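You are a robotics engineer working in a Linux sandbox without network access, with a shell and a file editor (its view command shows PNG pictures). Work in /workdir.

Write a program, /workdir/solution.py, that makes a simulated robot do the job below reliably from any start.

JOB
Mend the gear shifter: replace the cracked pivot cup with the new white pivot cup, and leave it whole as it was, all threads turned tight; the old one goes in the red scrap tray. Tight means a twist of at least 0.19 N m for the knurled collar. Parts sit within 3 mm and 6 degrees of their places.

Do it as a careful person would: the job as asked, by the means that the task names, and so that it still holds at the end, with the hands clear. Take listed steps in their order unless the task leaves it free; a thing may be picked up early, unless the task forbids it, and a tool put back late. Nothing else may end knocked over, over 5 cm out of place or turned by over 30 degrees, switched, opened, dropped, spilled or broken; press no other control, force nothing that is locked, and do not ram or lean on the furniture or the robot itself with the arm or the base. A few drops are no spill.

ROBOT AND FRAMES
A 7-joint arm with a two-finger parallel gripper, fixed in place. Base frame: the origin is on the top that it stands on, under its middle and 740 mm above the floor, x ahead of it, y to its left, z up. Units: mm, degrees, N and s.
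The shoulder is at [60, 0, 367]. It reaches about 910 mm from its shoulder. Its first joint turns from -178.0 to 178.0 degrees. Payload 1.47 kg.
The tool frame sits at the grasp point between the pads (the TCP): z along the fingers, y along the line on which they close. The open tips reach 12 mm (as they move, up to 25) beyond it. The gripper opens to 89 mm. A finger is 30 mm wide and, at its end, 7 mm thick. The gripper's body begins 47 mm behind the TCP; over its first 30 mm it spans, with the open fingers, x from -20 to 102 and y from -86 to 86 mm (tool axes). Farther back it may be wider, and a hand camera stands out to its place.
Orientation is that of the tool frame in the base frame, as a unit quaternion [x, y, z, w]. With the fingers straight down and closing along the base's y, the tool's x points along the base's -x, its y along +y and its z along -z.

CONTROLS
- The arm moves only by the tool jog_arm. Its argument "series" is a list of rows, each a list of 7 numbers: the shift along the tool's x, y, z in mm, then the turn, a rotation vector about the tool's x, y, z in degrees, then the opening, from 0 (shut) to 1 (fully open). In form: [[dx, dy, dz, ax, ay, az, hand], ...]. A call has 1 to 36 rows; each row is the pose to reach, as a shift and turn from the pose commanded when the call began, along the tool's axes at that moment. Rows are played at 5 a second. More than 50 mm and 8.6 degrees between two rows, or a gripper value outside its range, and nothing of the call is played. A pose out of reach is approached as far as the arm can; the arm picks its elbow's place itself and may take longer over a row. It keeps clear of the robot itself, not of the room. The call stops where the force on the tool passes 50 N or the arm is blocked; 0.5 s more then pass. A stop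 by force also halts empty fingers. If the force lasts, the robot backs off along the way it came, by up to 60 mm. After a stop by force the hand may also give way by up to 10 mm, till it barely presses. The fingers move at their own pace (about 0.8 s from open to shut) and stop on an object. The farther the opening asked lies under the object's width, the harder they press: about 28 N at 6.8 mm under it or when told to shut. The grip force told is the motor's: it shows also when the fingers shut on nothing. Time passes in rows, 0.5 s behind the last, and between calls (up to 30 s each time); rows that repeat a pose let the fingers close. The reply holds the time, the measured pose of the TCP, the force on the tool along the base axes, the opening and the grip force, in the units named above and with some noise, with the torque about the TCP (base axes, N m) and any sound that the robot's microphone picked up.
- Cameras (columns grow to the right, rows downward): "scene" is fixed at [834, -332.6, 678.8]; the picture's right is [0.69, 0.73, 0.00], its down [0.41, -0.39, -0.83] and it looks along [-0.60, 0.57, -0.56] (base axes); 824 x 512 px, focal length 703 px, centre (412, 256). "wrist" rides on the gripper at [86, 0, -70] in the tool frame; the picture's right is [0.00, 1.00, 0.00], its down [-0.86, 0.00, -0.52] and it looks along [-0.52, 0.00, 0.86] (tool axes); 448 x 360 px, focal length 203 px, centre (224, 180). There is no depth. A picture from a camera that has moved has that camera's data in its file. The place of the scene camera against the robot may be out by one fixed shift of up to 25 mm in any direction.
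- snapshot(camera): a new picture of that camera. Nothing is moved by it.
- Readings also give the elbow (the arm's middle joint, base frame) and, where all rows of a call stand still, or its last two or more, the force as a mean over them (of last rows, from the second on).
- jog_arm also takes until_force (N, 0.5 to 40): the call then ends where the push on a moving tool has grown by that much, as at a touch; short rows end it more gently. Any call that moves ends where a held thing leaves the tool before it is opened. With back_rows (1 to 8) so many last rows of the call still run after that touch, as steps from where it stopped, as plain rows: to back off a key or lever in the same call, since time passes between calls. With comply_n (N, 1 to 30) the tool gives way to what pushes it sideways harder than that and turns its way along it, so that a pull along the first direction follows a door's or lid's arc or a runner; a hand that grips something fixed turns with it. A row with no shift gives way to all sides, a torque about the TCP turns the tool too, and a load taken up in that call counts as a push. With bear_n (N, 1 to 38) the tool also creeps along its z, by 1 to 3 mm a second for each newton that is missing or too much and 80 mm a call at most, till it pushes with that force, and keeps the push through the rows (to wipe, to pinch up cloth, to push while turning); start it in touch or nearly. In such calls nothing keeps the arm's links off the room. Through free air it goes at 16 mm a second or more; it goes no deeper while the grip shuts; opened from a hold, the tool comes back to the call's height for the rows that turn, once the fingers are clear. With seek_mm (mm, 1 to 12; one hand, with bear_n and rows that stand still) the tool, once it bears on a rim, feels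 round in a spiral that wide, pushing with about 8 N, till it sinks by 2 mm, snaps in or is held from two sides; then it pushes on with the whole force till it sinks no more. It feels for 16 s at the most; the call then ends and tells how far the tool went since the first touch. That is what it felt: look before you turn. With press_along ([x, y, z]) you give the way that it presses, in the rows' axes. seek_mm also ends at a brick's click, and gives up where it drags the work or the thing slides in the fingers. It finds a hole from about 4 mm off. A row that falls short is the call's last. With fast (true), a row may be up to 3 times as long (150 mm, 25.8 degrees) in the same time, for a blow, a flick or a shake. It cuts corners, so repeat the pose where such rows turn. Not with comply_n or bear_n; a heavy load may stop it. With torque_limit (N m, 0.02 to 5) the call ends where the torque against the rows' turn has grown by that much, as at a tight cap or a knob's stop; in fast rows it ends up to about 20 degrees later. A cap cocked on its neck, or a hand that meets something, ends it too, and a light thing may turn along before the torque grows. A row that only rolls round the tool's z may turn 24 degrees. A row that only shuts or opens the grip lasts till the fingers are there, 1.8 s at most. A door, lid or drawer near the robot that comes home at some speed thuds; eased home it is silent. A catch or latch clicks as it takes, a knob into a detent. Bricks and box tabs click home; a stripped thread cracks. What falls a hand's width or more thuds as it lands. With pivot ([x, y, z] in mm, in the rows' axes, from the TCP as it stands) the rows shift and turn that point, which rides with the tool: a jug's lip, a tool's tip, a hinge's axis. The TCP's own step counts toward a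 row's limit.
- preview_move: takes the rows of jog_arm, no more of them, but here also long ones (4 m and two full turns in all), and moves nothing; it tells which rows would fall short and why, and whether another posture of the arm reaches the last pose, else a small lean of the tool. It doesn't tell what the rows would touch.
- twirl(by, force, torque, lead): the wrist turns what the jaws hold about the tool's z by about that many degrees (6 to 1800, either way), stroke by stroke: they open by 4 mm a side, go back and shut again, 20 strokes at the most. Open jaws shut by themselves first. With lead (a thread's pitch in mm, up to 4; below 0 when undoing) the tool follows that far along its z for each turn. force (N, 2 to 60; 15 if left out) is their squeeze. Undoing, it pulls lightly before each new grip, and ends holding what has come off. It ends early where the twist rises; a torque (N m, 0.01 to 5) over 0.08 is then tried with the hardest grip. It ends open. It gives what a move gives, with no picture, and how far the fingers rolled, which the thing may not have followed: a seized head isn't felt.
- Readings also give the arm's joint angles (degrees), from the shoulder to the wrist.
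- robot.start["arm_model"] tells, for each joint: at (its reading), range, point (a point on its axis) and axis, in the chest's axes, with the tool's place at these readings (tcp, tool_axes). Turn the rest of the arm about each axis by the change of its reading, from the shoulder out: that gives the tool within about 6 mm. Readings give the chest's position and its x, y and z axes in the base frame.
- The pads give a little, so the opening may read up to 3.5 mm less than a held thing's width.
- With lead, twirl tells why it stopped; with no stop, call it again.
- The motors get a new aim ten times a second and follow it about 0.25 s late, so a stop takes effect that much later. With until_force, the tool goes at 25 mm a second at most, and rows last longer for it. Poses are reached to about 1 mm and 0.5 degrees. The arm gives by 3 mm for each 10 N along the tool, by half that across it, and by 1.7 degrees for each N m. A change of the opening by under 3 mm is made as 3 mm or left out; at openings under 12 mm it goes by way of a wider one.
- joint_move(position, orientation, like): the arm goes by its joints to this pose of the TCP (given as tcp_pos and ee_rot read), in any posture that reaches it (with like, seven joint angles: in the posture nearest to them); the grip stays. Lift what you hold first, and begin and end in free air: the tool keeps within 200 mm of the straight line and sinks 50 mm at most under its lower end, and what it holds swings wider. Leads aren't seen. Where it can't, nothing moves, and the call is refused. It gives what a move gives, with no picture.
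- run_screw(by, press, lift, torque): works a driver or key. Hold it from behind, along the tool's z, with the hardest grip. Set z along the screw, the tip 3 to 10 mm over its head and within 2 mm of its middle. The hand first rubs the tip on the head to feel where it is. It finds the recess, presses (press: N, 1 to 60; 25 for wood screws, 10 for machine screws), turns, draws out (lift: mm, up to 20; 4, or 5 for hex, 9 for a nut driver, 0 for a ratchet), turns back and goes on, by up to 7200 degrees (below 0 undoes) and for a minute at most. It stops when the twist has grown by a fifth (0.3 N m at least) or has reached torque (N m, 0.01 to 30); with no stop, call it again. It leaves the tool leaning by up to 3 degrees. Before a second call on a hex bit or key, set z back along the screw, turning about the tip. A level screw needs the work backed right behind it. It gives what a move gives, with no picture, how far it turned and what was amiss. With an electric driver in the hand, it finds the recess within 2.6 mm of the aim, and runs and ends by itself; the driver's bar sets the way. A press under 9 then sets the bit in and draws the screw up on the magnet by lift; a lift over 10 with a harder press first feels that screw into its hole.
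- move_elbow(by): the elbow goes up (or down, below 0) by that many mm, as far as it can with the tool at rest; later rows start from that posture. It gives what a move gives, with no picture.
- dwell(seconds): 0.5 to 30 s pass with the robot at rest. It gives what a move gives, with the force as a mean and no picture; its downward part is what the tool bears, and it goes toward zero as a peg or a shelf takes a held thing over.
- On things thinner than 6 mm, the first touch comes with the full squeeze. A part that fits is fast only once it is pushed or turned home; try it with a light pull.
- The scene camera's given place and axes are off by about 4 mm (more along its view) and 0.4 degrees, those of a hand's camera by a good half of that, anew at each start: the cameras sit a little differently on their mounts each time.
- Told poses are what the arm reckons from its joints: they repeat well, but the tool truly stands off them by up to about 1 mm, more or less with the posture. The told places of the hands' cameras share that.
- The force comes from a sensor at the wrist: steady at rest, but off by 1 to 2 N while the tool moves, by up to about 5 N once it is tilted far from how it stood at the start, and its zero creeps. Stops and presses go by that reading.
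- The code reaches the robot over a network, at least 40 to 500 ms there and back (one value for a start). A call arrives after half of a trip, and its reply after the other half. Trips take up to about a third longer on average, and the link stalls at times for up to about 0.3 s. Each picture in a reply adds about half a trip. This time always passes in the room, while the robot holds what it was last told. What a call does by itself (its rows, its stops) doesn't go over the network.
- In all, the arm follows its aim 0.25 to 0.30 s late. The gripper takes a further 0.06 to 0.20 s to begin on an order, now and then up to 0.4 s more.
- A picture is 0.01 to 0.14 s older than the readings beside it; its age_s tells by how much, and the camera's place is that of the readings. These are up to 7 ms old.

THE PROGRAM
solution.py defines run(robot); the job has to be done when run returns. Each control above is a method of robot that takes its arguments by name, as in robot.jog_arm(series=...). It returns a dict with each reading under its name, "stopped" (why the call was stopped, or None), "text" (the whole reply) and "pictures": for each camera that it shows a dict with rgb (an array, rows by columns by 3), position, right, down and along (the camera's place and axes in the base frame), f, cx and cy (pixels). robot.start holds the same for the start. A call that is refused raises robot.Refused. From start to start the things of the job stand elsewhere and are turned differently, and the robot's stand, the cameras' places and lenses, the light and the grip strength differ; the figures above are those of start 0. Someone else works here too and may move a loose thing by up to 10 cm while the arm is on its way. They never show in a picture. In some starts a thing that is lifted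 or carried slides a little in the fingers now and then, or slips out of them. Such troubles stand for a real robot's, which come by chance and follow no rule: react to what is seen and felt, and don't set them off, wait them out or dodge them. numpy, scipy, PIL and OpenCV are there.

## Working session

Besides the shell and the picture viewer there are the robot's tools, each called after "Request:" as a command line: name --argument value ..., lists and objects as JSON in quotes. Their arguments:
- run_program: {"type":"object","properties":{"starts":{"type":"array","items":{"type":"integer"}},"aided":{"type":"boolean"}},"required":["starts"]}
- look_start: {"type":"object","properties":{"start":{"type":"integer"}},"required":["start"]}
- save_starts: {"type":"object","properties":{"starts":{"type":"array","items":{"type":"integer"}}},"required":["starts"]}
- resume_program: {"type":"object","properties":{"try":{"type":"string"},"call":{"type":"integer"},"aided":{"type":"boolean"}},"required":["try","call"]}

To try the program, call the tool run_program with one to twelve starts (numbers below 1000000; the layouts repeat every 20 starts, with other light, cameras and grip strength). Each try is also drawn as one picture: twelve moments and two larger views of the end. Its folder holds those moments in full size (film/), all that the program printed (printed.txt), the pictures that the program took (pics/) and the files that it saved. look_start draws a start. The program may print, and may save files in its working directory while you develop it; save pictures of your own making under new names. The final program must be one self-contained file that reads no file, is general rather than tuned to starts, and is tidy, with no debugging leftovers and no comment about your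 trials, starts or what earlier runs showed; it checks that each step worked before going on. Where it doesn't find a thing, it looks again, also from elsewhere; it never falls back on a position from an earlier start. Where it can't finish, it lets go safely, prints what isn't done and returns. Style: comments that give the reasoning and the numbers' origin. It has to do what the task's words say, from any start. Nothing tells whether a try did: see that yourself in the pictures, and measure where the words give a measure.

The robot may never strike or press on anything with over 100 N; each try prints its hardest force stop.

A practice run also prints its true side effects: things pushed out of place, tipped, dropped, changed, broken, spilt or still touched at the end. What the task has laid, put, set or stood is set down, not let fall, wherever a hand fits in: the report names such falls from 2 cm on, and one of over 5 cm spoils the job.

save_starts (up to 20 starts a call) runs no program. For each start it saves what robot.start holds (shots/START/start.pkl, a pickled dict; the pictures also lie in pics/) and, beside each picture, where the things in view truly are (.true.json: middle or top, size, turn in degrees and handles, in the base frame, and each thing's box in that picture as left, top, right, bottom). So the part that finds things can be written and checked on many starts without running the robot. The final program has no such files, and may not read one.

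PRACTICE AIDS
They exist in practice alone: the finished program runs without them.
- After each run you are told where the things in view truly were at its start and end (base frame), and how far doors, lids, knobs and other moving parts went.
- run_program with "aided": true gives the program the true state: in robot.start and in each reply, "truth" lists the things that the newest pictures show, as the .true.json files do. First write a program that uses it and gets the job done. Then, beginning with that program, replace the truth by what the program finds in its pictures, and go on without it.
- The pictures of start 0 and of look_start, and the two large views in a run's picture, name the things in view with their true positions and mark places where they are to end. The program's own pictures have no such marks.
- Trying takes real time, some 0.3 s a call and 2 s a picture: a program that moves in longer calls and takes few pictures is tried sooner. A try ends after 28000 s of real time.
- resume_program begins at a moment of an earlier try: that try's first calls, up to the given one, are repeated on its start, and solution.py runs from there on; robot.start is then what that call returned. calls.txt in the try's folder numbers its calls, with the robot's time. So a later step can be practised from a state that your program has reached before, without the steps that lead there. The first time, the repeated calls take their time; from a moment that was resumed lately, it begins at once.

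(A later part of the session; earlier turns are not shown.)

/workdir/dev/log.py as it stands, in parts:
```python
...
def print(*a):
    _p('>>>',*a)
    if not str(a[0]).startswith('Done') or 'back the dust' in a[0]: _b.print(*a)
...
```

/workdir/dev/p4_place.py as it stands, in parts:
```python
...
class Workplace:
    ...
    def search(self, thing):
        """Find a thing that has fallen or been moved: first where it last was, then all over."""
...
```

```bash
cd /workdir && awk '/Done: find/{f=1} f' runs/013_start70/log.txt | cut -c1-230 | head -24; grep "FIT\|  <\|  >" runs/013_start70/log.txt | sed -n 12,50p | cut -c1-150
```

```text
>>> Done: find the shifter, the white cup and the tray.
  > pick dust boot
#32 jog_a  t 51.5 [262.1, -135.2, 190.5] yaw -79 lean -0 0 F [-0.13, -0.03, 0.05] Tz 0.01 w 76.8 0.1 q [13, -51, -55, 168, -48, 58, -100]
   PLAN ([262.0, -134.1, 126.0], 'roll 0', [0.0, 0.0, 0.0]) gap 64 0.3s
   PLAN [217, 0] gap 46 0.1s
#33 jog_a  t 52.7 [262.4, -135.3, 216.9] yaw -79 lean -0 0 F [-0.2, -0.2, -0.1] Tz 0.0 w 76.8 0.0 q [13, -56, -51, 166, -45, 64, -100]
#34 jog_a  t 57.3 [262.1, -134.0, 216.1] yaw 146 lean 0 -0 F [-0.2, -0.1, 0.0] Tz 0.0 w 76.8 0.0 q [-12, -42, -25, 169, -21, 52, 16]
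#35 joint  t 58.6 [261.3, -134.4, 216.3] yaw 146 lean 0 0 F [-0.3, -0.2, 0.0] Tz 0.0 w 76.8 0.1 q [-33, -39, -1, 170, -1, 49, 0]
#36 snap 13 wrist
   FIT dust boot 1 views [262.0, -134.1, 101.0] tilt 0.0 yaw 0 q 0.83
#37 jog_a  t 59.6 [261.5, -134.4, 216.6] yaw 146 lean 0 0 F [-0.24, -0.14, 0.05] Tz 0.0 w 76.8 0.1 q [-33, -39, -1, 170, -1, 49, 0]
#38 jog_a {'until_force': 4} t 64.0 [262.3, -134.2, 126.2] yaw 146 lean 0 0 F [-0.1, -0.1, -0.2] Tz 0.0 w 76.8 0.0 q [-32, -16, -2, 175, -1, 21, 0]
#39 jog_a  t 64.8 [262.3, -134.2, 126.4] yaw 146 lean 0 0 F [-0.18, -0.18, -0.02] Tz 0.0 w 76.8 0.1 q [-32, -16, -2, 175, -1, 21, 0]
#40 jog_a  t 66.7 [262.4, -134.3, 126.5] yaw 146 lean 0 0 F [-0.78, 0.23, 2.11] Tz -0.03 w 56.6 16.3 q [-32, -16, -2, 175, -1, 22, 1]
#41 jog_a {'until_force': 15} t 71.1 [262.4, -134.2, 217.2] yaw 146 lean 0 0 F [-0.2, -0.1, -0.1] Tz 0.0 w 56.6 15.8 q [-32, -39, -2, 170, -1, 49, 1]
  > park
   PLAN ([613.5, -261.4, 26.0], 'roll 0', [0.0, 0.0, 0.0]) gap 26 0.3s
   PLAN [252, 0] gap 60 0.1s
#42 jog_a  t 72.5 [261.2, -133.7, 252.0] yaw 146 lean 0 0 F [-0.1, -0.3, -0.3] Tz 0.0 w 56.6 16.5 q [-32, -44, -2, 166, -1, 58, 1]
#43 jog_a  t 75.7 [592.0, -253.2, 251.9] yaw 154 lean -0 -0 F [0.0, 0.1, -0.1] Tz 0.01 w 50.2 0.0 q [-28, 27, 3, 93, -2, 60, 1] heard: thud stopped in row 14: the held thing left the tool; the commanded pose is now the measured on
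#44 dwell {'seconds': 1.0} t 77.3 [592.0, -253.2, 251.7] yaw 154 lean -0 -0 F [-0.16, -0.03, -0.06] Tz 0.0 w 50.2 0.0 q [-28, 27, 3, 94, -2, 60, 1]
>>> Attempt 1 failed: the part slipped out of the fingers.
  > regroup
#45 jog_a  t 78.7 [592.0, -253.2, 251.7] yaw 154 lean -0 -0 F [-0.16, -0.05, -0.06] Tz 0.0 w 69.9 0.2 q [-28, 27, 3, 94, -2, 60, 1]
   FIT dust boot 1 views [262.0, -134.1, 101.0] tilt 0.0 yaw 0 q 0.83
  > park
  > regroup
  > search dust boot
  > inspect dust boot
   FIT dust boot 3 views [503.1, -282.6, 16.8] tilt 90.0 yaw -131 q 0.14
  < inspect False [592.0, -253.2, 0.0] tilt 0.0 yaw 0
   FIT dust boot 3 views [494.2, -286.0, 28.1] tilt 90.0 yaw 45 q 0.29
  > inspect dust boot
   FIT dust boot 3 views [486.2, -293.5, -4.4] tilt 90.0 yaw 65 q 0.11
  < inspect False [592.0, -253.2, 0.0] tilt 0.0 yaw 0
   FIT dust boot 3 views [310.0, -69.6, 28.1] tilt 90.0 yaw 169 q 0.19
   FIT dust boot 3 views [103.9, 32.4, 28.1] tilt 90.0 yaw -60 q 0.11
  > regroup
  > review
   FIT scrap tray 6 views [226.7, 281.0, 0.0] tilt 0.0 yaw 135 q 0.78
   FIT lever holder 6 views [468.1, -312.2, 0.0] tilt 0.0 yaw 45 q 0.74
   FIT dust boot 6 views [404.9, -93.4, 0.0] tilt 0.0 yaw 0 q 0.12
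   FIT white cup 6 views [427.9, -84.7, 0.0] tilt 0.0 yaw 0 q 0.64
  > pick dust boot
   FIT dust boot 1 views [592.5, -254.5, 0.0] tilt 0.0 yaw 0 q -0.01
  > search dust boot
  > inspect dust boot
   FIT dust boot 3 views [531.5, -282.7, 31.7] tilt 90.0 yaw 167 q 0.15
  < inspect False [592.0, -253.2, 0.0] tilt 0.0 yaw 0
   FIT dust boot 3 views [492.8, -284.3, 28.1] tilt 90.0 yaw 45 q 0.27
  > inspect dust boot
   FIT dust boot 3 views [522.1, -275.5, 29.3] tilt 90.0 yaw 171 q 0.13
  < inspect False [592.0, -253.2, 0.0] tilt 0.0 yaw 0
   FIT dust boot 3 views [95.0, 38.4, 28.1] tilt 90.0 yaw 55 q 0.14
   FIT dust boot 3 views [101.0, 15.5, 28.1] tilt 90.0 yaw 46 q 0.11
  > regroup
  > review
   FIT scrap tray 6 views [226.6, 281.1, 0.0] tilt 0.0 yaw 135 q 0.79
   FIT lever holder 6 views [467.5, -312.6, 0.0] tilt 0.0 yaw 45 q 0.74
   FIT dust boot 6 views [407.1, -99.0, 0.0] tilt 0.0 yaw 0 q 0.12
   FIT white cup 6 views [427.7, -84.6, 0.0] tilt 0.0 yaw 0 q 0.63
  > pick dust boot
   FIT dust boot 1 views [593.2, -253.9, 0.0] tilt 0.0 yaw 0 q -0.01
```

```bash
cd /workdir && awk '/Done: screw the/{f=1} f' runs/013_start62/log.txt | cut -c1-230 | head -24;  awk '/Attempt 1/{f=1} f' runs/013_start62/log.txt | grep "FIT\|  <\|  >\|>>>" | head -50 | cut -c1-150
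```

```text
>>> Done: screw the collar on tight.
  > pick dust boot
#253 jog_a  t 524.3 [379.6, 40.3, 216.9] yaw 178 lean -0 0 F [-0.34, 0.04, -0.46] Tz -0.01 w 77.1 0.2 q [4, -19, 4, 156, 2, 43, 8]
   PLAN ([377.7, 210.0, 26.0], 'roll 0', [0.0, 0.0, 0.0]) gap 26 0.6s
   PLAN [217, 0] gap 33 0.0s
#254 jog_a  t 526.9 [376.4, 211.1, 216.4] yaw -146 lean -0 -0 F [-0.5, 0.5, 0.1] Tz 0.0 w 77.1 0.0 q [19, -7, 15, 145, 2, 42, -2]
#255 joint  t 528.2 [377.5, 210.1, 216.9] yaw -146 lean -0 -0 F [-0.3, 0.2, 0.1] Tz -0.02 w 77.1 0.1 q [32, -7, 2, 144, 0, 42, 0]
#256 jog_a  t 530.3 [377.5, 209.8, 92.5] yaw -146 lean -0 -0 F [-0.3, 0.0, 0.0] Tz -0.02 w 77.1 0.2 q [31, 14, 2, 147, -2, 19, 1]
#257 snap 32 wrist
   FIT dust boot 1 views [377.8, 210.1, 0.0] tilt 0.0 yaw 26 q 0.86
#258 jog_a  t 531.8 [377.5, 209.8, 92.9] yaw -146 lean -0 -0 F [-0.5, 0.2, -0.2] Tz -0.01 w 77.1 0.1 q [31, 14, 2, 147, -2, 19, 1]
#259 jog_a {'until_force': 4} t 535.4 [377.9, 210.7, 26.2] yaw -146 lean -0 -0 F [-0.2, 0.1, 0.1] Tz -0.01 w 77.1 0.1 q [32, 28, 1, 144, -3, 8, 2]
#260 snap 33 wrist
   FIT dust boot 1 views [377.6, 210.4, 0.0] tilt 0.0 yaw 26 q 0.78
#261 jog_a  t 537.0 [377.6, 210.5, 26.2] yaw -146 lean -0 -0 F [-0.3, 0.1, 0.1] Tz -0.01 w 77.1 0.0 q [32, 28, 1, 145, -3, 8, 2]
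#262 jog_a  t 539.2 [377.7, 210.5, 26.6] yaw -146 lean -0 -0 F [-0.67, -0.25, 1.59] Tz 0.0 w 52.5 5.2 q [32, 28, 1, 145, -3, 8, 3]
#263 jog_a {'until_force': 15} t 542.4 [377.3, 210.6, 86.2] yaw -146 lean -0 -0 F [-0.4, 0.1, -0.4] Tz -0.01 w 52.5 5.0 q [31, 15, 2, 147, -2, 18, 2]
   PLAN ([379.9, 40.0, 126.0], 'roll 0', [0.0, 0.0, 0.0]) gap 64 0.0s
   PLAN [252, 0] gap 60 0.0s
#264 jog_a  t 545.1 [377.1, 210.0, 251.8] yaw -146 lean -0 -0 F [-0.5, 0.1, -0.1] Tz -0.02 w 49.9 0.0 q [30, -11, 4, 142, 1, 49, -1] heard: thud stopped in row 8: the held thing left the tool; the commanded pose is now the measure
#265 dwell {'seconds': 1.0} t 546.9 [377.2, 210.1, 251.9] yaw -146 lean -0 -0 F [-0.21, 0.21, -0.23] Tz -0.01 w 49.9 0.0 q [30, -11, 4, 142, 1, 49, -1]
>>> Attempt 1 failed: the part slipped out of the fingers.
  > regroup
#266 jog_a  t 548.5 [377.2, 210.1, 251.9] yaw -146 lean -0 -0 F [-0.23, 0.18, -0.25] Tz -0.01 w 70.1 0.1 q [30, -11, 4, 142, 1, 49, -1]
>>> Attempt 1 failed: the part slipped out of the fingers.
  > regroup
  > search dust boot
  > inspect dust boot
   FIT dust boot 3 views [470.7, 136.7, 7.5] tilt 90.0 yaw 89 q 0.49
  < inspect True [470.7, 136.6, 7.5] tilt 90.0 yaw 89
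  < search None [470.7, 136.6, 7.5] tilt 90.0 yaw 89
  > pick dust boot
   FIT dust boot 1 views [469.0, 148.7, 7.5] tilt 90.0 yaw 105 q 0.28
  > search dust boot
  > inspect dust boot
   FIT dust boot 3 views [467.2, 160.8, 18.7] tilt 0.0 yaw 0 q 0.54
  < inspect True [468.0, 160.8, 19.7] tilt 0.0 yaw -1
  < search None [468.0, 160.8, 19.7] tilt 0.0 yaw -1
   FIT dust boot 1 views [468.7, 160.6, 19.7] tilt 0.0 yaw -1 q 0.68
   FIT dust boot 1 views [468.2, 160.4, 19.7] tilt 0.0 yaw -1 q 0.49
  > lower
>>> Attempt 2 failed: the dust boot caught on its way down.
  > regroup
  > review
   FIT scrap tray 6 views [60.9, 309.5, 0.0] tilt 0.0 yaw -0 q 0.75
   FIT lever holder 6 views [649.7, 60.1, 0.0] tilt 0.0 yaw 89 q 0.80
   FIT cracked cup 6 views [57.8, 314.1, 4.0] tilt 0.0 yaw 82 q 0.64
  > park
  > lower
  > let_go dust boot
   FIT dust boot 1 views [368.3, 205.3, 0.0] tilt 0.0 yaw -34 q 0.44
  > search dust boot
  > inspect dust boot
   FIT dust boot 3 views [374.9, 207.5, 36.1] tilt 180.0 yaw 0 q 0.49
  < inspect True [376.6, 207.4, 36.8] tilt 180.0 yaw 19
  < search None [376.6, 207.4, 36.8] tilt 180.0 yaw 19
  > pick dust boot
   FIT dust boot 1 views [380.0, 212.7, 36.8] tilt 180.0 yaw 19 q 0.40
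  > search dust boot
  > inspect dust boot
   FIT dust boot 3 views [376.9, 207.4, 36.9] tilt 180.0 yaw 19 q 0.54
  < inspect True [377.0, 207.3, 36.8] tilt 180.0 yaw 22
  < search None [377.0, 207.3, 36.8] tilt 180.0 yaw 22
   FIT dust boot 1 views [379.9, 213.0, 36.8] tilt 180.0 yaw 22 q 0.41
  > search dust boot
  > inspect dust boot
   FIT dust boot 3 views [377.0, 207.1, 36.7] tilt 180.0 yaw 22 q 0.54
  < inspect True [377.0, 207.1, 36.7] tilt 180.0 yaw 34
  < search None [377.0, 207.1, 36.7] tilt 180.0 yaw 34
   FIT dust boot 1 views [379.3, 212.1, 36.7] tilt 180.0 yaw 34 q 0.40
  > search dust boot
  > inspect dust boot
   FIT dust boot 3 views [377.7, 207.1, 37.4] tilt 180.0 yaw 34 q 0.54
  < inspect True [377.8, 207.1, 37.5] tilt 180.0 yaw 34
```

```bash
cd /workdir && grep -B7 "Attempt" runs/013_start66/log.txt | cut -c1-230; echo; grep -B7 "Attempt" runs/013_start67/log.txt | cut -c1-230
```

```text
#99 jog_a  t 177.8 [-10.0, -380.3, 129.3] yaw -49 lean -0 -0 F [0.1, -0.4, 0.4] Tz 0.0 w 62.0 0.0 q [-67, 9, -32, 146, 11, 26, 120]
#100 jog_a  t 178.7 [-9.9, -379.6, 129.2] yaw -48 lean 0 0 F [0.11, 0.03, 0.29] Tz 0.0 w 62.0 0.0 q [-67, 9, -32, 146, 11, 26, 120]
#101 jog_a  t 180.2 [-10.1, -379.8, 129.4] yaw -48 lean 0 0 F [0.01, -0.06, 0.55] Tz -0.01 w 50.0 26.9 q [-67, 9, -32, 146, 11, 26, 120]
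#102 jog_a  t 183.4 [-9.7, -379.8, 129.5] yaw -152 lean 0 -0 F [0.0, 0.0, 0.3] Tz 0.0 w 50.0 26.1 q [-97, 8, -3, 146, 1, 26, -129]
#103 jog_a {'until_force': 5} t 185.7 [-9.6, -379.5, 138.3] yaw -152 lean 0 -0 F [-0.2, 0.0, -0.4] Tz 0.0 w 50.0 26.8 q [-97, 6, -3, 146, 1, 27, -128]
#104 jog_a {'until_force': 15} t 188.2 [-9.8, -379.6, 184.8] yaw -152 lean -0 -0 F [0.1, 0.1, 0.4] Tz 0.0 w 31.2 2.2 q [-96, -2, -4, 145, 0, 36, -128] stopped in row 10: the held thing left the tool; the commanded pose is now the 
#105 dwell {'seconds': 1.0} t 189.8 [-9.8, -379.8, 184.9] yaw -152 lean -0 -0 F [0.27, 0.03, 0.25] Tz 0.01 w 10.4 26.9 q [-96, -2, -4, 145, 0, 36, -128]
>>> Attempt 1 failed: the part slipped out of the fingers.
--
#311 jog_a {'until_force': 4} t 568.5 [-112.8, -574.7, 25.6] yaw 73 lean 0 0 F [0.0, 0.0, 0.8] Tz 0.0 w 77.2 0.1 q [-105, 52, -2, 93, 2, 35, -2]
#312 snap 41 wrist
   FIT dust boot 1 views [-112.3, -574.0, -0.0] tilt 0.0 yaw -6 q 0.83
#313 jog_a  t 569.6 [-112.3, -573.7, 25.8] yaw 73 lean 0 0 F [0.0, 0.2, 0.6] Tz 0.0 w 77.2 0.2 q [-105, 52, -2, 93, 2, 35, -2]
#314 jog_a  t 571.9 [-112.6, -574.2, 25.9] yaw 73 lean 0 0 F [0.25, 0.33, 1.1] Tz 0.0 w 51.6 3.0 q [-105, 52, -2, 93, 2, 35, -1]
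#315 jog_a {'until_force': 15} t 573.0 [-112.4, -574.3, 40.4] yaw 73 lean 0 0 F [0.3, 0.0, 0.5] Tz 0.0 w 54.0 11.7 q [-105, 50, -2, 94, 3, 36, -1] stopped in row 4: the held thing left the tool; the commanded pose is now the measu
#316 dwell {'seconds': 1.0} t 574.6 [-112.3, -574.1, 40.0] yaw 73 lean 0 0 F [0.15, 0.16, 0.28] Tz 0.0 w 54.8 0.1 q [-105, 50, -2, 94, 3, 36, -1]
>>> Attempt 1 failed: the part slipped out of the fingers.

#294 jog_a  t 549.2 [670.9, 9.4, 93.1] yaw -179 lean 0 0 F [0.1, 0.3, -0.3] Tz -0.01 w 77.2 0.2 q [1, 45, 0, 92, 0, 43, 0]
#295 jog_a {'until_force': 4} t 552.6 [670.2, 9.3, 25.9] yaw -179 lean 0 0 F [0.2, 0.5, -0.1] Tz 0.0 w 77.2 0.2 q [1, 53, 0, 90, 0, 37, 0]
#296 snap 39 wrist
   FIT dust boot 1 views [670.0, 9.2, 0.0] tilt 0.0 yaw -14 q 0.79
#297 jog_a  t 553.6 [670.3, 9.3, 26.2] yaw -179 lean 0 0 F [0.2, 0.5, -0.1] Tz -0.01 w 77.2 0.0 q [1, 53, 0, 90, 0, 37, 0]
#298 jog_a  t 555.9 [669.8, 9.0, 25.7] yaw -179 lean 0 0 F [-0.12, 0.45, 0.59] Tz 0.01 w 53.6 11.6 q [1, 53, 0, 90, 0, 37, 0] stopped in row 2: the held thing left the tool; the commanded pose is now the measured one
#299 dwell {'seconds': 1.0} t 557.4 [669.9, 9.0, 25.7] yaw -179 lean 0 0 F [0.32, 0.26, -0.15] Tz 0.0 w 52.8 4.5 q [1, 53, 0, 90, 0, 37, 0]
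>>> Attempt 1 failed: the arm fell short (stopped in row 2: the held thing left the tool; the commanded pose is now the measured one).
--
#321 jog_a  t 598.5 [669.8, 9.0, 92.8] yaw -179 lean -0 -0 F [0.1, 0.4, 0.0] Tz 0.0 w 77.2 0.1 q [0, 45, 0, 92, 0, 43, 1]
#322 jog_a {'until_force': 4} t 601.9 [670.6, 9.1, 26.2] yaw -179 lean -0 -0 F [0.2, 0.4, 0.1] Tz 0.0 w 77.6 0.1 q [1, 54, 0, 89, -1, 37, 1]
#323 snap 47 wrist
   FIT dust boot 1 views [670.1, 9.2, 0.0] tilt 0.0 yaw -14 q 0.77
#324 jog_a  t 602.9 [670.4, 9.1, 26.2] yaw -179 lean -0 -0 F [0.1, 0.4, 0.0] Tz 0.01 w 77.6 0.0 q [1, 53, 0, 89, -1, 37, 1]
#325 jog_a  t 605.1 [670.2, 9.2, 26.2] yaw -179 lean -0 0 F [0.04, 0.48, 0.59] Tz 0.0 w 52.8 7.2 q [1, 53, 0, 90, -1, 37, 0] stopped in row 2: the held thing left the tool; the commanded pose is now the measured one
#326 dwell {'seconds': 1.0} t 606.7 [670.1, 9.2, 26.7] yaw -179 lean -0 -0 F [0.11, 0.5, -0.07] Tz 0.0 w 52.4 4.9 q [1, 53, 0, 90, -1, 37, 0]
>>> Attempt 2 failed: the arm fell short (stopped in row 2: the held thing left the tool; the commanded pose is now the measured one).
--
#348 jog_a  t 647.5 [669.9, 9.6, 92.8] yaw -179 lean 0 0 F [0.2, 0.4, -0.1] Tz -0.01 w 77.2 0.1 q [1, 45, 0, 92, 1, 43, -1]
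#349 jog_a {'until_force': 4} t 651.0 [670.5, 9.8, 25.4] yaw -179 lean 0 0 F [0.4, 0.2, -0.1] Tz 0.0 w 77.2 0.0 q [1, 54, 0, 90, 1, 37, -1]
#350 snap 55 wrist
   FIT dust boot 1 views [669.9, 9.3, 0.0] tilt 0.0 yaw -14 q 0.79
#351 jog_a  t 652.0 [670.1, 9.7, 25.8] yaw -179 lean 0 0 F [0.2, 0.2, -0.1] Tz 0.0 w 77.2 0.0 q [1, 53, 0, 90, 1, 37, -1]
#352 jog_a  t 654.2 [669.8, 9.2, 25.9] yaw -179 lean 0 0 F [0.2, 0.21, 0.6] Tz 0.0 w 54.0 8.0 q [1, 53, 0, 90, 1, 37, 0] stopped in row 2: the held thing left the tool; the commanded pose is now the measured one
#353 dwell {'seconds': 1.0} t 655.8 [669.8, 9.2, 25.9] yaw -179 lean 0 0 F [0.27, 0.19, -0.2] Tz 0.0 w 52.8 4.6 q [1, 53, 0, 90, 1, 37, 0]
>>> Attempt 3 failed: the arm fell short (stopped in row 2: the held thing left the tool; the commanded pose is now the measured one).
```

```bash
cd /workdir && python3 - <<'EOF'
import glob,re
for f in sorted(glob.glob('runs/01[0-3]*/log.txt')):
    L=open(f).read().split('\n'); out=[]; on=False
    for l in L:
        if l.startswith('  > pick'): on='boot' in l; out.append('|') if on else None
        m=re.search(r' w (\S+) (\S+) q',l)
        if on and m and float(m[1])<60: out.append(m[1]+'/'+m[2])
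    print(f[5:16],' '.join(out)[:260])
EOF
grep -n "boot" dev/aided.py | head -20
```

```text
010_start40 
010_start41 
010_start44 
010_start47 
010_start48 
010_start50 
010_start53 
010_start55 
010_start56 
010_start57 
010_start58 
010_start59 
011_start21 | 56.9/16.5 56.9/15.9 56.9/16.5 56.9/16.7 56.9/16.1 56.9/16.4 56.9/16.4 56.9/16.6 | 52.8/4.2 52.8/3.8 52.8/4.8 52.8/4.1 52.8/4.0 52.8/4.3 52.8/4.4 52.8/4.5
011_start22 | 56.9/16.5 56.9/16.7 56.9/16.9 56.9/16.4 56.9/16.8 56.9/17.0 56.9/16.6 56.9/16.5
011_start34 | 56.6/16.5 56.6/16.4 56.6/16.8 56.6/16.6 56.6/16.5 56.6/16.8 56.6/16.7 56.6/15.9 | 53.2/4.4 53.2/4.2 53.2/4.0 53.2/4.4 53.2/3.7 53.2/4.5 53.2/3.9 56.2/13.1
011_start47 | 56.8/14.1 56.8/14.3 56.8/14.5 56.8/14.8 56.8/14.5 56.8/14.4 56.8/15.2 56.8/14.7 | 52.8/4.2 52.8/4.2 52.8/4.0 52.8/3.6 52.8/4.4 52.8/4.5 52.8/4.1 56.4/12.1
012_start22 | 56.9/16.5 56.9/16.7 56.9/16.9 56.9/16.4 56.9/16.6 56.9/16.4 56.9/16.4 56.9/17.0 | 52.7/3.8 52.7/3.2 52.7/3.9 52.7/4.4 52.7/4.2 52.7/4.3 52.7/3.8 56.3/15.9
012_start23 | 56.8/16.5 56.8/16.1 56.8/16.3 56.8/16.7 56.8/16.8 56.8/15.9 56.8/16.2 56.8/16.0 | 53.0/4.6 53.0/3.9 53.0/3.6 53.0/4.8 53.0/4.1 53.0/3.9 53.0/3.6 56.4/13.7
012_start25 | 56.9/21.8 56.9/21.7 56.9/21.9 56.9/22.3 56.9/21.4 56.9/21.7 56.9/21.8 56.9/21.5 | 52.4/5.3 52.4/4.9 52.4/4.9 52.4/5.2 52.4/4.9 52.4/4.8 52.4/5.0 52.4/5.2
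012_start26 | 57.0/16.5 57.0/16.3 57.0/16.7 57.0/16.8 57.0/16.6 57.0/16.5 57.0/16.8 57.0/16.4 | 52.5/6.4 52.5/5.7 52.5/5.8 52.5/5.4 52.5/5.9 52.5/5.6 52.5/5.2 52.5/5.7
012_start29 | 56.8/14.6 56.8/14.0 56.8/14.3 56.8/14.6 56.8/14.5 56.8/14.0 56.8/14.1 56.8/14.3 | 53.2/4.2 52.8/4.3 52.8/5.0 52.8/4.1 52.8/3.6 52.8/4.3 52.8/3.8 56.3/12.2
012_start31 | 56.7/15.0 56.7/13.9 56.7/14.2 56.7/14.7 56.7/14.0 56.7/14.4 56.7/14.0 56.7/14.7 | 53.1/4.1 53.1/4.1 53.1/3.4 53.1/4.4 53.1/4.2 53.1/4.1 53.1/4.1 56.1/10.4
012_start32 | 56.9/16.0 56.9/15.7 56.9/16.4 56.9/16.2 56.9/16.2 56.9/16.5 56.9/16.1 56.9/16.0 | 53.2/3.8 52.8/4.4 52.8/4.1 52.8/4.3 52.8/3.8 52.8/4.4 52.8/4.4 56.4/13.7
012_start44 | 56.8/16.8 56.8/17.4 56.8/16.9 56.8/16.4 56.8/16.7 56.8/16.9 56.8/16.7 56.8/17.0 | 52.5/5.4 52.5/5.3 52.5/5.0 52.5/5.7 52.5/4.9 52.5/5.4 52.5/5.4 52.5/5.6
012_start48 | 56.9/21.4 56.9/21.6 56.9/22.2 56.9/22.7 56.9/21.6 56.9/22.3 56.9/21.7 56.9/21.9 | 48.8/19.9 52.8/4.9 52.8/5.3 52.8/4.9 52.8/4.8 52.8/4.8 52.8/4.7 52.8/4.8 55.6/10.3
012_start55 | 56.8/19.6 56.8/15.4 56.8/15.0 56.8/15.4 56.8/14.9 56.8/15.4 56.8/15.6 56.8/15.1 | 52.8/4.7 52.8/4.9 52.8/5.0 52.8/5.1 52.8/4.8 52.8/5.2 52.8/4.5 56.0/10.8
012_start57 | 57.0/16.4 57.0/16.1 57.0/16.2 57.0/16.8 57.0/16.5 57.0/16.6 57.0/16.4 57.0/16.2 | 53.1/4.3 53.1/4.0 53.1/4.3 53.1/4.0 53.1/4.4 53.1/3.7 53.1/4.0 56.3/14.5
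012_start58 | 57.0/13.7 57.0/13.3 57.0/13.9 57.0/13.6 57.0/13.5 57.0/14.4 57.0/13.7 57.0/13.5 | 53.1/4.0 53.1/4.0 53.1/4.0 53.1/4.4 53.1/3.8 53.1/4.0 53.1/3.8 56.3/10.5
013_start60 | 56.7/21.2 56.7/21.2 56.7/21.9 56.7/22.2 56.7/21.9 56.7/21.6 56.7/21.8 56.7/21.3 | 52.4/5.0 52.4/4.6 52.4/4.7 52.4/4.5 52.4/4.5 52.4/4.7 52.4/5.1 52.4/4.4
013_start61 | 56.8/15.1 56.8/14.5 56.8/15.0 56.8/14.9 56.8/15.1 56.8/15.2 56.8/14.7 56.8/15.0 | 52.7/4.1 52.7/4.0 52.7/4.3 52.7/4.3 52.7/4.0 52.7/3.9 52.7/3.9 56.1/10.1
013_start62 | 56.8/18.3 56.8/18.1 56.8/18.4 56.8/18.3 56.8/18.3 56.8/18.5 56.8/18.2 56.8/18.6 | 52.5/5.2 52.5/5.0 49.9/0.0 49.9/0.0 | 52.8/5.1 52.8/5.1 52.8/5.2 52.8/5.8 52.8/5.7 52.8/5.2 52.8/5.2 52.8/6.3 52.5/3.3 52.0/3.7 52.0/3.0 52.0/3.4 52.0/3.4 52.0/2.9 52.0/3.3 52.
013_start63 | 56.7/15.4 56.7/15.1 56.7/16.1 56.7/15.6 56.7/15.6 56.7/15.2 56.7/15.5 56.7/16.0 | 53.3/4.5 53.3/3.7 53.3/4.0 53.3/4.3 53.3/3.7 53.3/4.0 53.3/4.5 52.5/5.9
013_start64 | 56.9/14.7 56.9/14.6 56.9/15.0 56.9/14.8 56.9/14.3 56.9/14.5 56.9/14.9 56.9/14.7 | 53.3/4.5 53.3/4.3 53.3/4.2 52.7/3.5 52.7/3.9 52.7/4.1 52.7/4.0 55.6/9.6
013_start65 | 56.6/21.6 56.6/21.9 56.6/21.7 56.6/21.4 56.6/21.5 56.6/21.9 56.6/21.8 56.6/21.6 | 52.4/5.1 52.4/5.1 52.1/6.1 52.1/5.9 52.1/5.9 52.1/5.5 52.1/6.4 52.1/5.9
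013_start66 | 56.8/20.6 56.8/20.6 56.8/20.3 56.8/21.0 56.8/20.5 56.8/21.1 56.8/20.5 56.8/20.2 | 51.6/3.0 54.0/11.7 54.8/0.1 | 52.8/4.0 52.8/4.1 52.8/4.7 52.8/3.9 52.8/4.4 52.8/4.6 52.8/4.7 56.0/15.2
013_start67 | 56.8/24.5 56.8/24.5 56.8/24.4 56.8/23.9 56.8/24.4 56.8/23.9 56.8/24.9 56.8/24.1 | 53.6/11.6 52.8/4.5 | 52.8/7.2 52.4/4.9 | 54.0/8.0 52.8/4.6 | 52.4/5.9 52.4/5.7 52.4/5.7 52.4/5.8 52.4/4.7 52.4/5.4 52.4/5.6 52.4/5.3
013_start70 | 56.6/16.3 56.6/15.8 56.6/16.5 50.2/0.0 50.2/0.0 | | |
013_start73 | 56.8/16.3 56.8/16.4 56.8/16.0 56.8/16.0 56.8/16.2 56.8/16.2 56.8/16.0 56.8/16.4 | 53.1/3.7 52.5/4.8 52.5/4.7 52.5/4.9 52.5/4.9 52.5/5.4 52.5/5.0 52.5/5.0
013_start76 | 56.8/14.6 56.8/14.2 56.8/14.3 56.8/14.5 56.8/14.4 56.8/14.6 56.8/14.8 56.8/14.2 | 53.1/3.7 53.1/3.9 53.1/3.8 53.1/3.8 53.1/4.4 53.1/4.4 53.1/4.2 55.7/9.5
013_start79 | 56.8/21.6 56.8/21.7 56.8/21.7 56.8/21.6 56.8/21.2 56.8/21.3 56.8/21.2 56.8/21.2 | 52.4/5.5 52.4/5.1 52.4/5.3 52.4/5.2 52.4/5.7 52.4/5.1 52.4/4.9 52.4/5.4
100:        arm.to_height(215,step=8); snap(); park('rubber dust boot',26,28.5,42)
137:        pick('rubber dust boot',26,57,42); arm.to_height(100); snap()
```

View /workdir/runs/013_start70/film.png

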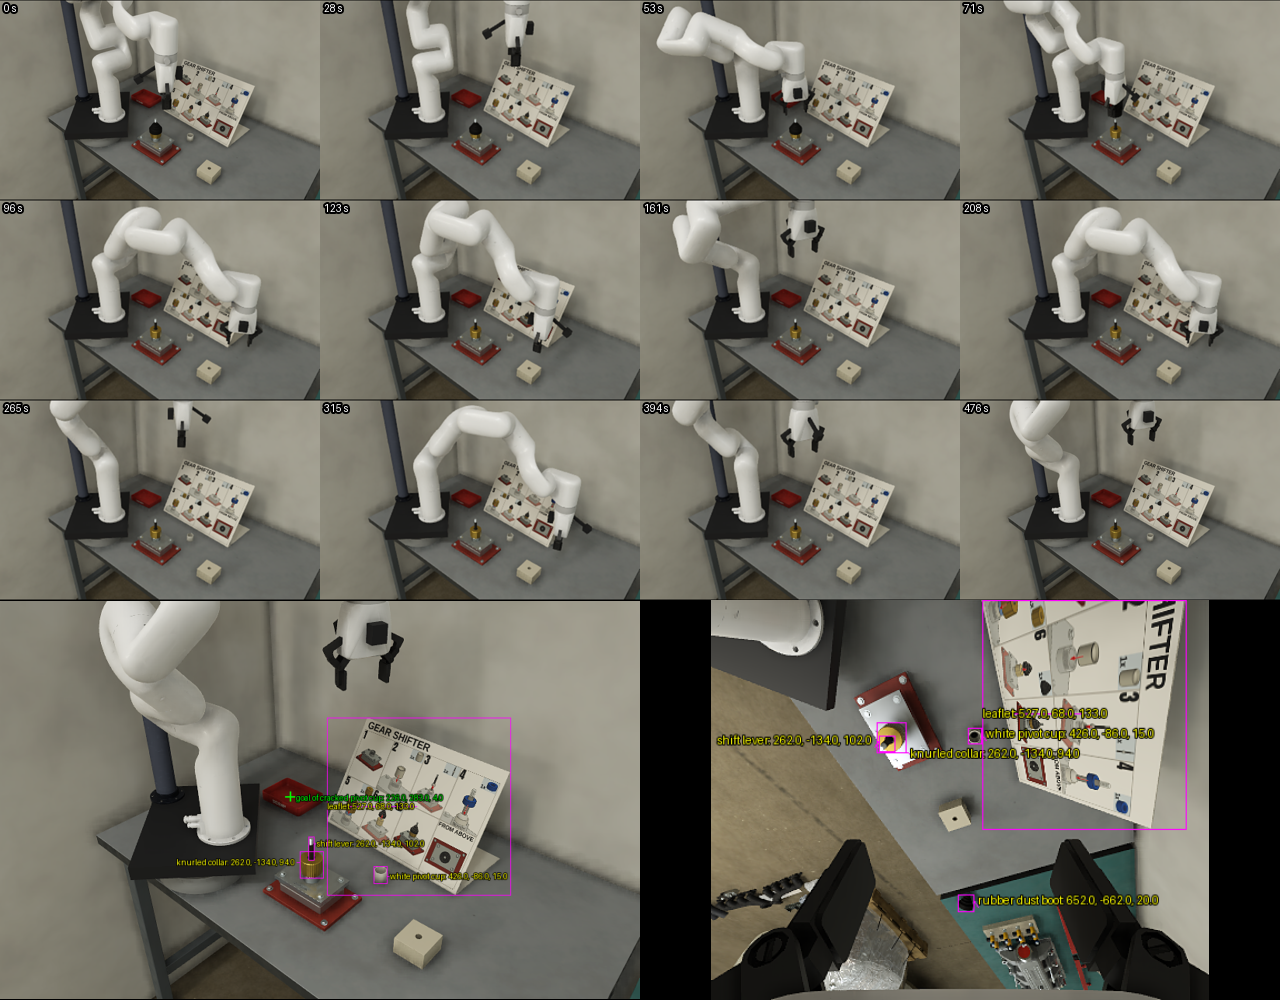

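```bash
cd /workdir && sed -n 40,150p dev/aided.py | cut -c1-220; ls runs | cut -c1-3 | uniq -c; tail -25 runs/010_start40/log.txt | cut -c1-200
```

```text
    snap('scene')
    arm.to_height(420); snap('scene')
    az=bearing(S-SHOULDER); P=at_height(SHOULDER+heading(az)*max(400,flat_distance(S,SHOULDER)),480)
    travel(P,hand_axes(az+180+150))
    snap('scene')
    for roll in (-150,-90,-30,30,90,150):
        arm.line(P,hand_axes(az+180-roll)); snap()
    TAB={(471.0, 189.0): {'centre': [458.0, 348.0, 133.0], 'yaw': 5.0}, (541.0, 140.0): {'centre': [420.0, 420.0, 133.0], 'yaw': -2.0}, (670.0, -259.0): {'centre': [510.0, 3.0, 133.0], 'yaw': -49.0}, (205.0, -513.0): {'c
    T.setdefault('lever holder',dict(centre=S+A@[270,20,20])); T.setdefault('scrap',dict(top=S+A@[-320,270,4]))
    if 'leaflet' not in T and tuple(C('white pivot cup')[:2]) in TAB: T['leaflet']=TAB[tuple(C('white pivot cup')[:2])]
    if 'leaflet' not in T:
        travel(at_height(S,215),hand_axes(az+180-135)); snap()
        for roll in (45,-45,-135): arm.line(at_height(S,215),hand_axes(az+180-roll)); snap()
        travel(at_height(S,215),hand_axes(az+180)); arm.to_height(165); snap(); arm.to_height(126,step=5,until_force=4); snap()
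        return
    L=T['leaflet']; LA=about_z(L['yaw']); Lc=at_height(L['centre'],0)
    def leaf(P):
        x,y,z=np.moveaxis((P-Lc)@LA,-1,0)
        d=np.max([(-(y+96.5)*265+z*124)/292.6,((y-96.5)*265+z*69)/273.8,z-265],axis=0); e=np.abs(x)-210
        return np.where((d>0)&(e>0),np.hypot(d,e),np.maximum(d,e))
    obs['leaflet']=leaf
    for off in ([280,300,0],[-300,200,0]):
        Q=at_height(S+A@off,420); Q=at_height(SHOULDER+heading(bearing(Q-SHOULDER))*np.clip(flat_distance(Q,SHOULDER),300,650),420)
        travel(Q,choose(Q-[0,0,100],89,())); snap()
    H=at_height(C('lever holder'),0); obs['lever holder']=box(H+[0,0,20],[35,35,20],yaw)
    obs['white pivot cup']=cylinder(at_height(C('white pivot cup'),0),UP,15,29)
    R0=hand_axes(az+180)
    travel(at_height(S,215),hand_axes(az+180-135)); snap()
    for roll in (45,-45,-135): arm.line(at_height(S,215),hand_axes(az+180-roll)); snap()
    def spot():
        best=None
        for x in range(-240,241,30):
            for y in range(-120,200,30):
                p=S+A@[x,y,0]
                if not 300<flat_distance(p,SHOULDER)<650: continue
                d=distance_to(list(obs.values())+STAND,p+np.outer([10,50,100,150],UP)).min()
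                s=min(d,90)-0.1*np.hypot(x,y)
                if best is None or s>best[0]: best=(s,p)
        return best[1]
    def park(name,z,r,h):
        p=spot(); R=choose(at_height(p,z),2*r+16,())
        travel(at_height(p,z+60),R,z); snap(); arm.to_height(z+14); arm.to_height(z-10,step=2,until_force=3); snap()
        arm.set_opening(2*r+16); arm.to_height(h+70); snap(); obs[name]=cylinder(at_height(C(name),0),UP,r,h)
    def pick(name,z,w,top):
        obs.pop(name,None); arm.set_opening(w+26)
        for k in range(4):
            p=C(name); R=choose(at_height(p,z),w+26,()); off=-R[:,2]*20-[0,0,20]
            travel(at_height(p,top+75)+off,R); snap()
            if flat_distance(p,C(name))>2: continue
            arm.to_height(top+35); snap()
            if flat_distance(p,C(name))>2: continue
            arm.to_height(z+off[2],step=5,until_force=4); snap()
            if flat_distance(p,C(name))>2: arm.to_height(top+75); continue
            if arm.grip(w,51 if w==57 else 0): snap(); return yaw_and_lean(R)[1][1]
        raise Failed(name)
    def stroke(a,b,dz,**kw):
        n=int(np.ceil(abs(b-a)/20)); p=arm.aim
        return arm.follow([(at_height(S,p[2]+dz*k),hand_axes(az+180-a-(b-a)*k)) for k in np.arange(1,n+1)/n],**kw)
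    try:
        travel(at_height(S,215),R0); arm.to_height(165); snap(); arm.to_height(126,step=5,until_force=4); snap(); arm.grip(57,51); snap()
        arm.to_height(215,step=8); snap(); park('rubber dust boot',26,28.5,42)
        travel(at_height(S,215),R0); snap(); arm.to_height(165); snap(); arm.to_height(123,step=5,until_force=4); snap()
        for k in range(8):
            stroke(arm.roll(),128,0); arm.grip(50); stroke(128,-128,1.07); z=arm.aim[2]
            if k>=4:
                if not arm.to_height(z+8,step=1,until_force=5): break
                arm.to_height(z)
            arm.set_opening(62)
        snap(); arm.to_height(220,step=8); snap(); obs['stack']=cylinder(S,UP,20,166); park('knurled collar',47,25,36)
        arm.set_opening(38); travel(at_height(S,215),R0); snap(); arm.to_height(142,step=5,until_force=4); snap(); arm.grip(12); snap(); obs['stack']=cylinder(S,UP,20,95)
        arm.to_height(220,step=8); snap()
        R=choose(at_height(H,109),40,()); travel(at_height(H,185),R,105); snap(); arm.line(at_height(C('lever holder'),157)); snap(); arm.to_height(95,step=3,until_force=5); snap()
        if arm.position[2]>125: arm.follow([(arm.aim,arm.aim_axes)]*3,bear_n=8,seek_mm=6); snap(); arm.to_height(95,step=3,until_force=5)
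        arm.set_opening(38); arm.to_height(190); snap(); obs['shift lever']=cylinder(H,UP,15,133)
        arm.set_opening(56); travel(at_height(S,160),R0); snap(); arm.to_height(111,step=5,until_force=4); snap(); arm.grip(30); snap(); arm.to_height(150,step=5); snap(); obs['stack']=cylinder(S,UP,20,85)
        Y=at_height(T['scrap']['top'],0); v=(SHOULDER-Y)@A
        Y=Y+A@(np.sign(v)*[45,25,0])*(1 if flat_distance(Y,SHOULDER)>650 else -0.5 if flat_distance(Y,SHOULDER)<300 else 0)
        R=choose(at_height(Y,49),42,()); travel(at_height(Y,130),R,45); snap(); arm.to_height(65); arm.to_height(35,step=2,until_force=3); snap(); arm.set_opening(42); arm.to_height(140); snap()
        lean=pick('white pivot cup',44,30,29); arm.to_height(100); snap()
        R=hand_axes(az+180,lean); off=-R[:,2]*20-[0,0,20]
        travel(at_height(S,165)+off,R,45); snap(); arm.to_height(140); snap(); arm.to_height(100,step=2,until_force=5); snap()
        if arm.position[2]>118: arm.follow([(arm.aim,arm.aim_axes)]*3,bear_n=8,seek_mm=6); snap(); arm.to_height(100,step=2,until_force=5)
        arm.set_opening(50); arm.to_height(160); snap(); obs['stack']=cylinder(S,UP,20,95)
        pick('shift lever',109,12,133); arm.to_height(170,step=8); snap()
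        travel(at_height(S,220),R0,105); snap(); arm.to_height(130,step=3,until_force=5); snap()
        if arm.position[2]>152: arm.follow([(arm.aim,arm.aim_axes)]*3,bear_n=8,seek_mm=6); snap(); arm.to_height(130,step=2,until_force=5)
        arm.set_opening(38); arm.to_height(215); snap(); obs['stack']=cylinder(S,UP,20,166)
        pick('knurled collar',47,50,36); arm.to_height(100); snap()
        travel(at_height(S,235),R0,47); snap(); stroke(0,-128,0); snap(); arm.to_height(122,step=4,until_force=5); snap()
        for k in range(8):
            if k==0: arm.to_height(arm.aim[2]-0.7)
            s=stroke(-128,128,-1.07,torque_limit=0.2)
            if s: break
            arm.set_opening(62); stroke(arm.roll(),-128,0); arm.grip(50)
        snap()
        for k in range(10): arm.line(arm.aim,about_z(-3)@arm.aim_axes)
        snap(); arm.set_opening(70); arm.to_height(165); snap(); arm.to_height(215)
        pick('rubber dust boot',26,57,42); arm.to_height(100); snap()
        travel(at_height(S,215),R0,26); snap(); arm.to_height(122,step=3,until_force=6); snap(); arm.set_opening(80); arm.to_height(165); snap(); arm.to_height(300); snap()
        print('DONE')
    except Slipped as e:
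        print('SLIPPED'); snap(); snap('scene'); arm.set_opening(89); arm.to_height(max(300,arm.aim[2])); snap(); snap('scene')
      1 002
      1 003
      1 004
      1 005
      1 006
      1 007
      3 008
     10 009
     12 010
      4 011
     12 012
     12 013
#8 snap 2 wrist
#9 jog_a  t 22.0 [445.7, 107.8, 479.6] yaw -14.3 lean 0.1 0.1 F [-0.2, 0.0, -0.2] Tz 0.0 w 88.7 0.0 q [89, -30, -54, 105, -24, 93, -128]
#10 snap 3 wrist
#11 jog_a  t 25.0 [445.1, 108.4, 480.2] yaw -74.3 lean 0.2 0.0 F [-0.1, 0.2, -0.3] Tz 0.01 w 88.7 0.1 q [75, -23, -46, 106, -16, 90, -75]
#12 snap 4 wrist
#13 jog_a  t 27.9 [445.4, 108.2, 480.0] yaw -134.4 lean -0.0 0.1 F [-0.1, 0.1, -0.1] Tz 0.0 w 88.7 0.1 q [62, -19, -38, 106, -12, 89, -19]
#14 snap 5 wrist
#15 jog_a  t 30.8 [445.2, 108.8, 480.0] yaw 165.7 lean -0.1 0.0 F [-0.1, 0.4, 0.0] Tz 0.0 w 88.7 0.1 q [53, -17, -30, 106, -9, 88, 38]
#16 snap 6 wrist
#17 jog_a  t 33.7 [445.5, 108.6, 479.7] yaw 105.8 lean 0.2 0.0 F [-0.1, 0.2, -0.1] Tz 0.0 w 88.7 0.1 q [45, -16, -24, 107, -7, 88, 96]
#18 snap 7 wrist
#19 jog_a  t 36.6 [445.9, 108.1, 479.7] yaw 45.6 lean 0.2 -0.1 F [-0.2, 0.1, 0.1] Tz 0.0 w 88.7 0.1 q [35, -15, -16, 107, -4, 88, 154]
#20 snap 8 wrist
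#21 jog_a  t 39.1 [379.9, 89.8, 329.9] yaw 45.8 lean 0.0 0.0 F [-0.2, 0.1, 0.0] Tz 0.0 w 88.7 0.1 q [36, -28, -18, 142, -9, 66, 158]
#22 jog_a  t 40.8 [380.4, 89.7, 215.2] yaw 45.8 lean -0.0 0.1 F [-0.3, 0.1, -0.1] Tz 0.0 w 88.7 0.1 q [34, -17, -19, 154, -8, 43, 156]
#23 jog_a  t 42.1 [380.2, 89.8, 215.2] yaw 60.8 lean -0.1 -0.1 F [-0.1, 0.1, -0.1] Tz 0.0 w 88.7 0.1 q [38, -17, -23, 154, -10, 43, 142]
#24 snap 9 wrist
      T lever holder [650.0, 110.0, 20.0] 0.0 0 [0.0, 40.0]
      T leaflet [381.0, 419.0, 133.0] -1.0 0 [0.0, 265.0]
#25 jog_a  t 45.8 [380.0, 90.1, 179.8] yaw 150.8 lean -0.3 0.1 F [-0.2, 0.4, -0.1] Tz -0.01 w 88.7 0.0 q [52, -13, -38, 155, -14, 36, 55]
#26 snap 10 wrist
#27 jog_a  t 49.5 [380.2, 90.6, 215.2] yaw -119.3 lean -0.2 0.1 F [-0.2, -0.2, -0.3] Tz 0.01 w 88.7 0.0 q [65, -25, -51, 153, -27, 46, -25]
#28 snap 11 wrist
#29 jog_a  t 53.2 [380.0, 89.6, 180.0] yaw -29.1 lean 0.0 0.0 F [-0.2, 0.0, 0.2] Tz 0.0 w 88.7 0.0 q [85, -30, -73, 153, -43, 45, -104]
#30 snap 12 wrist
```

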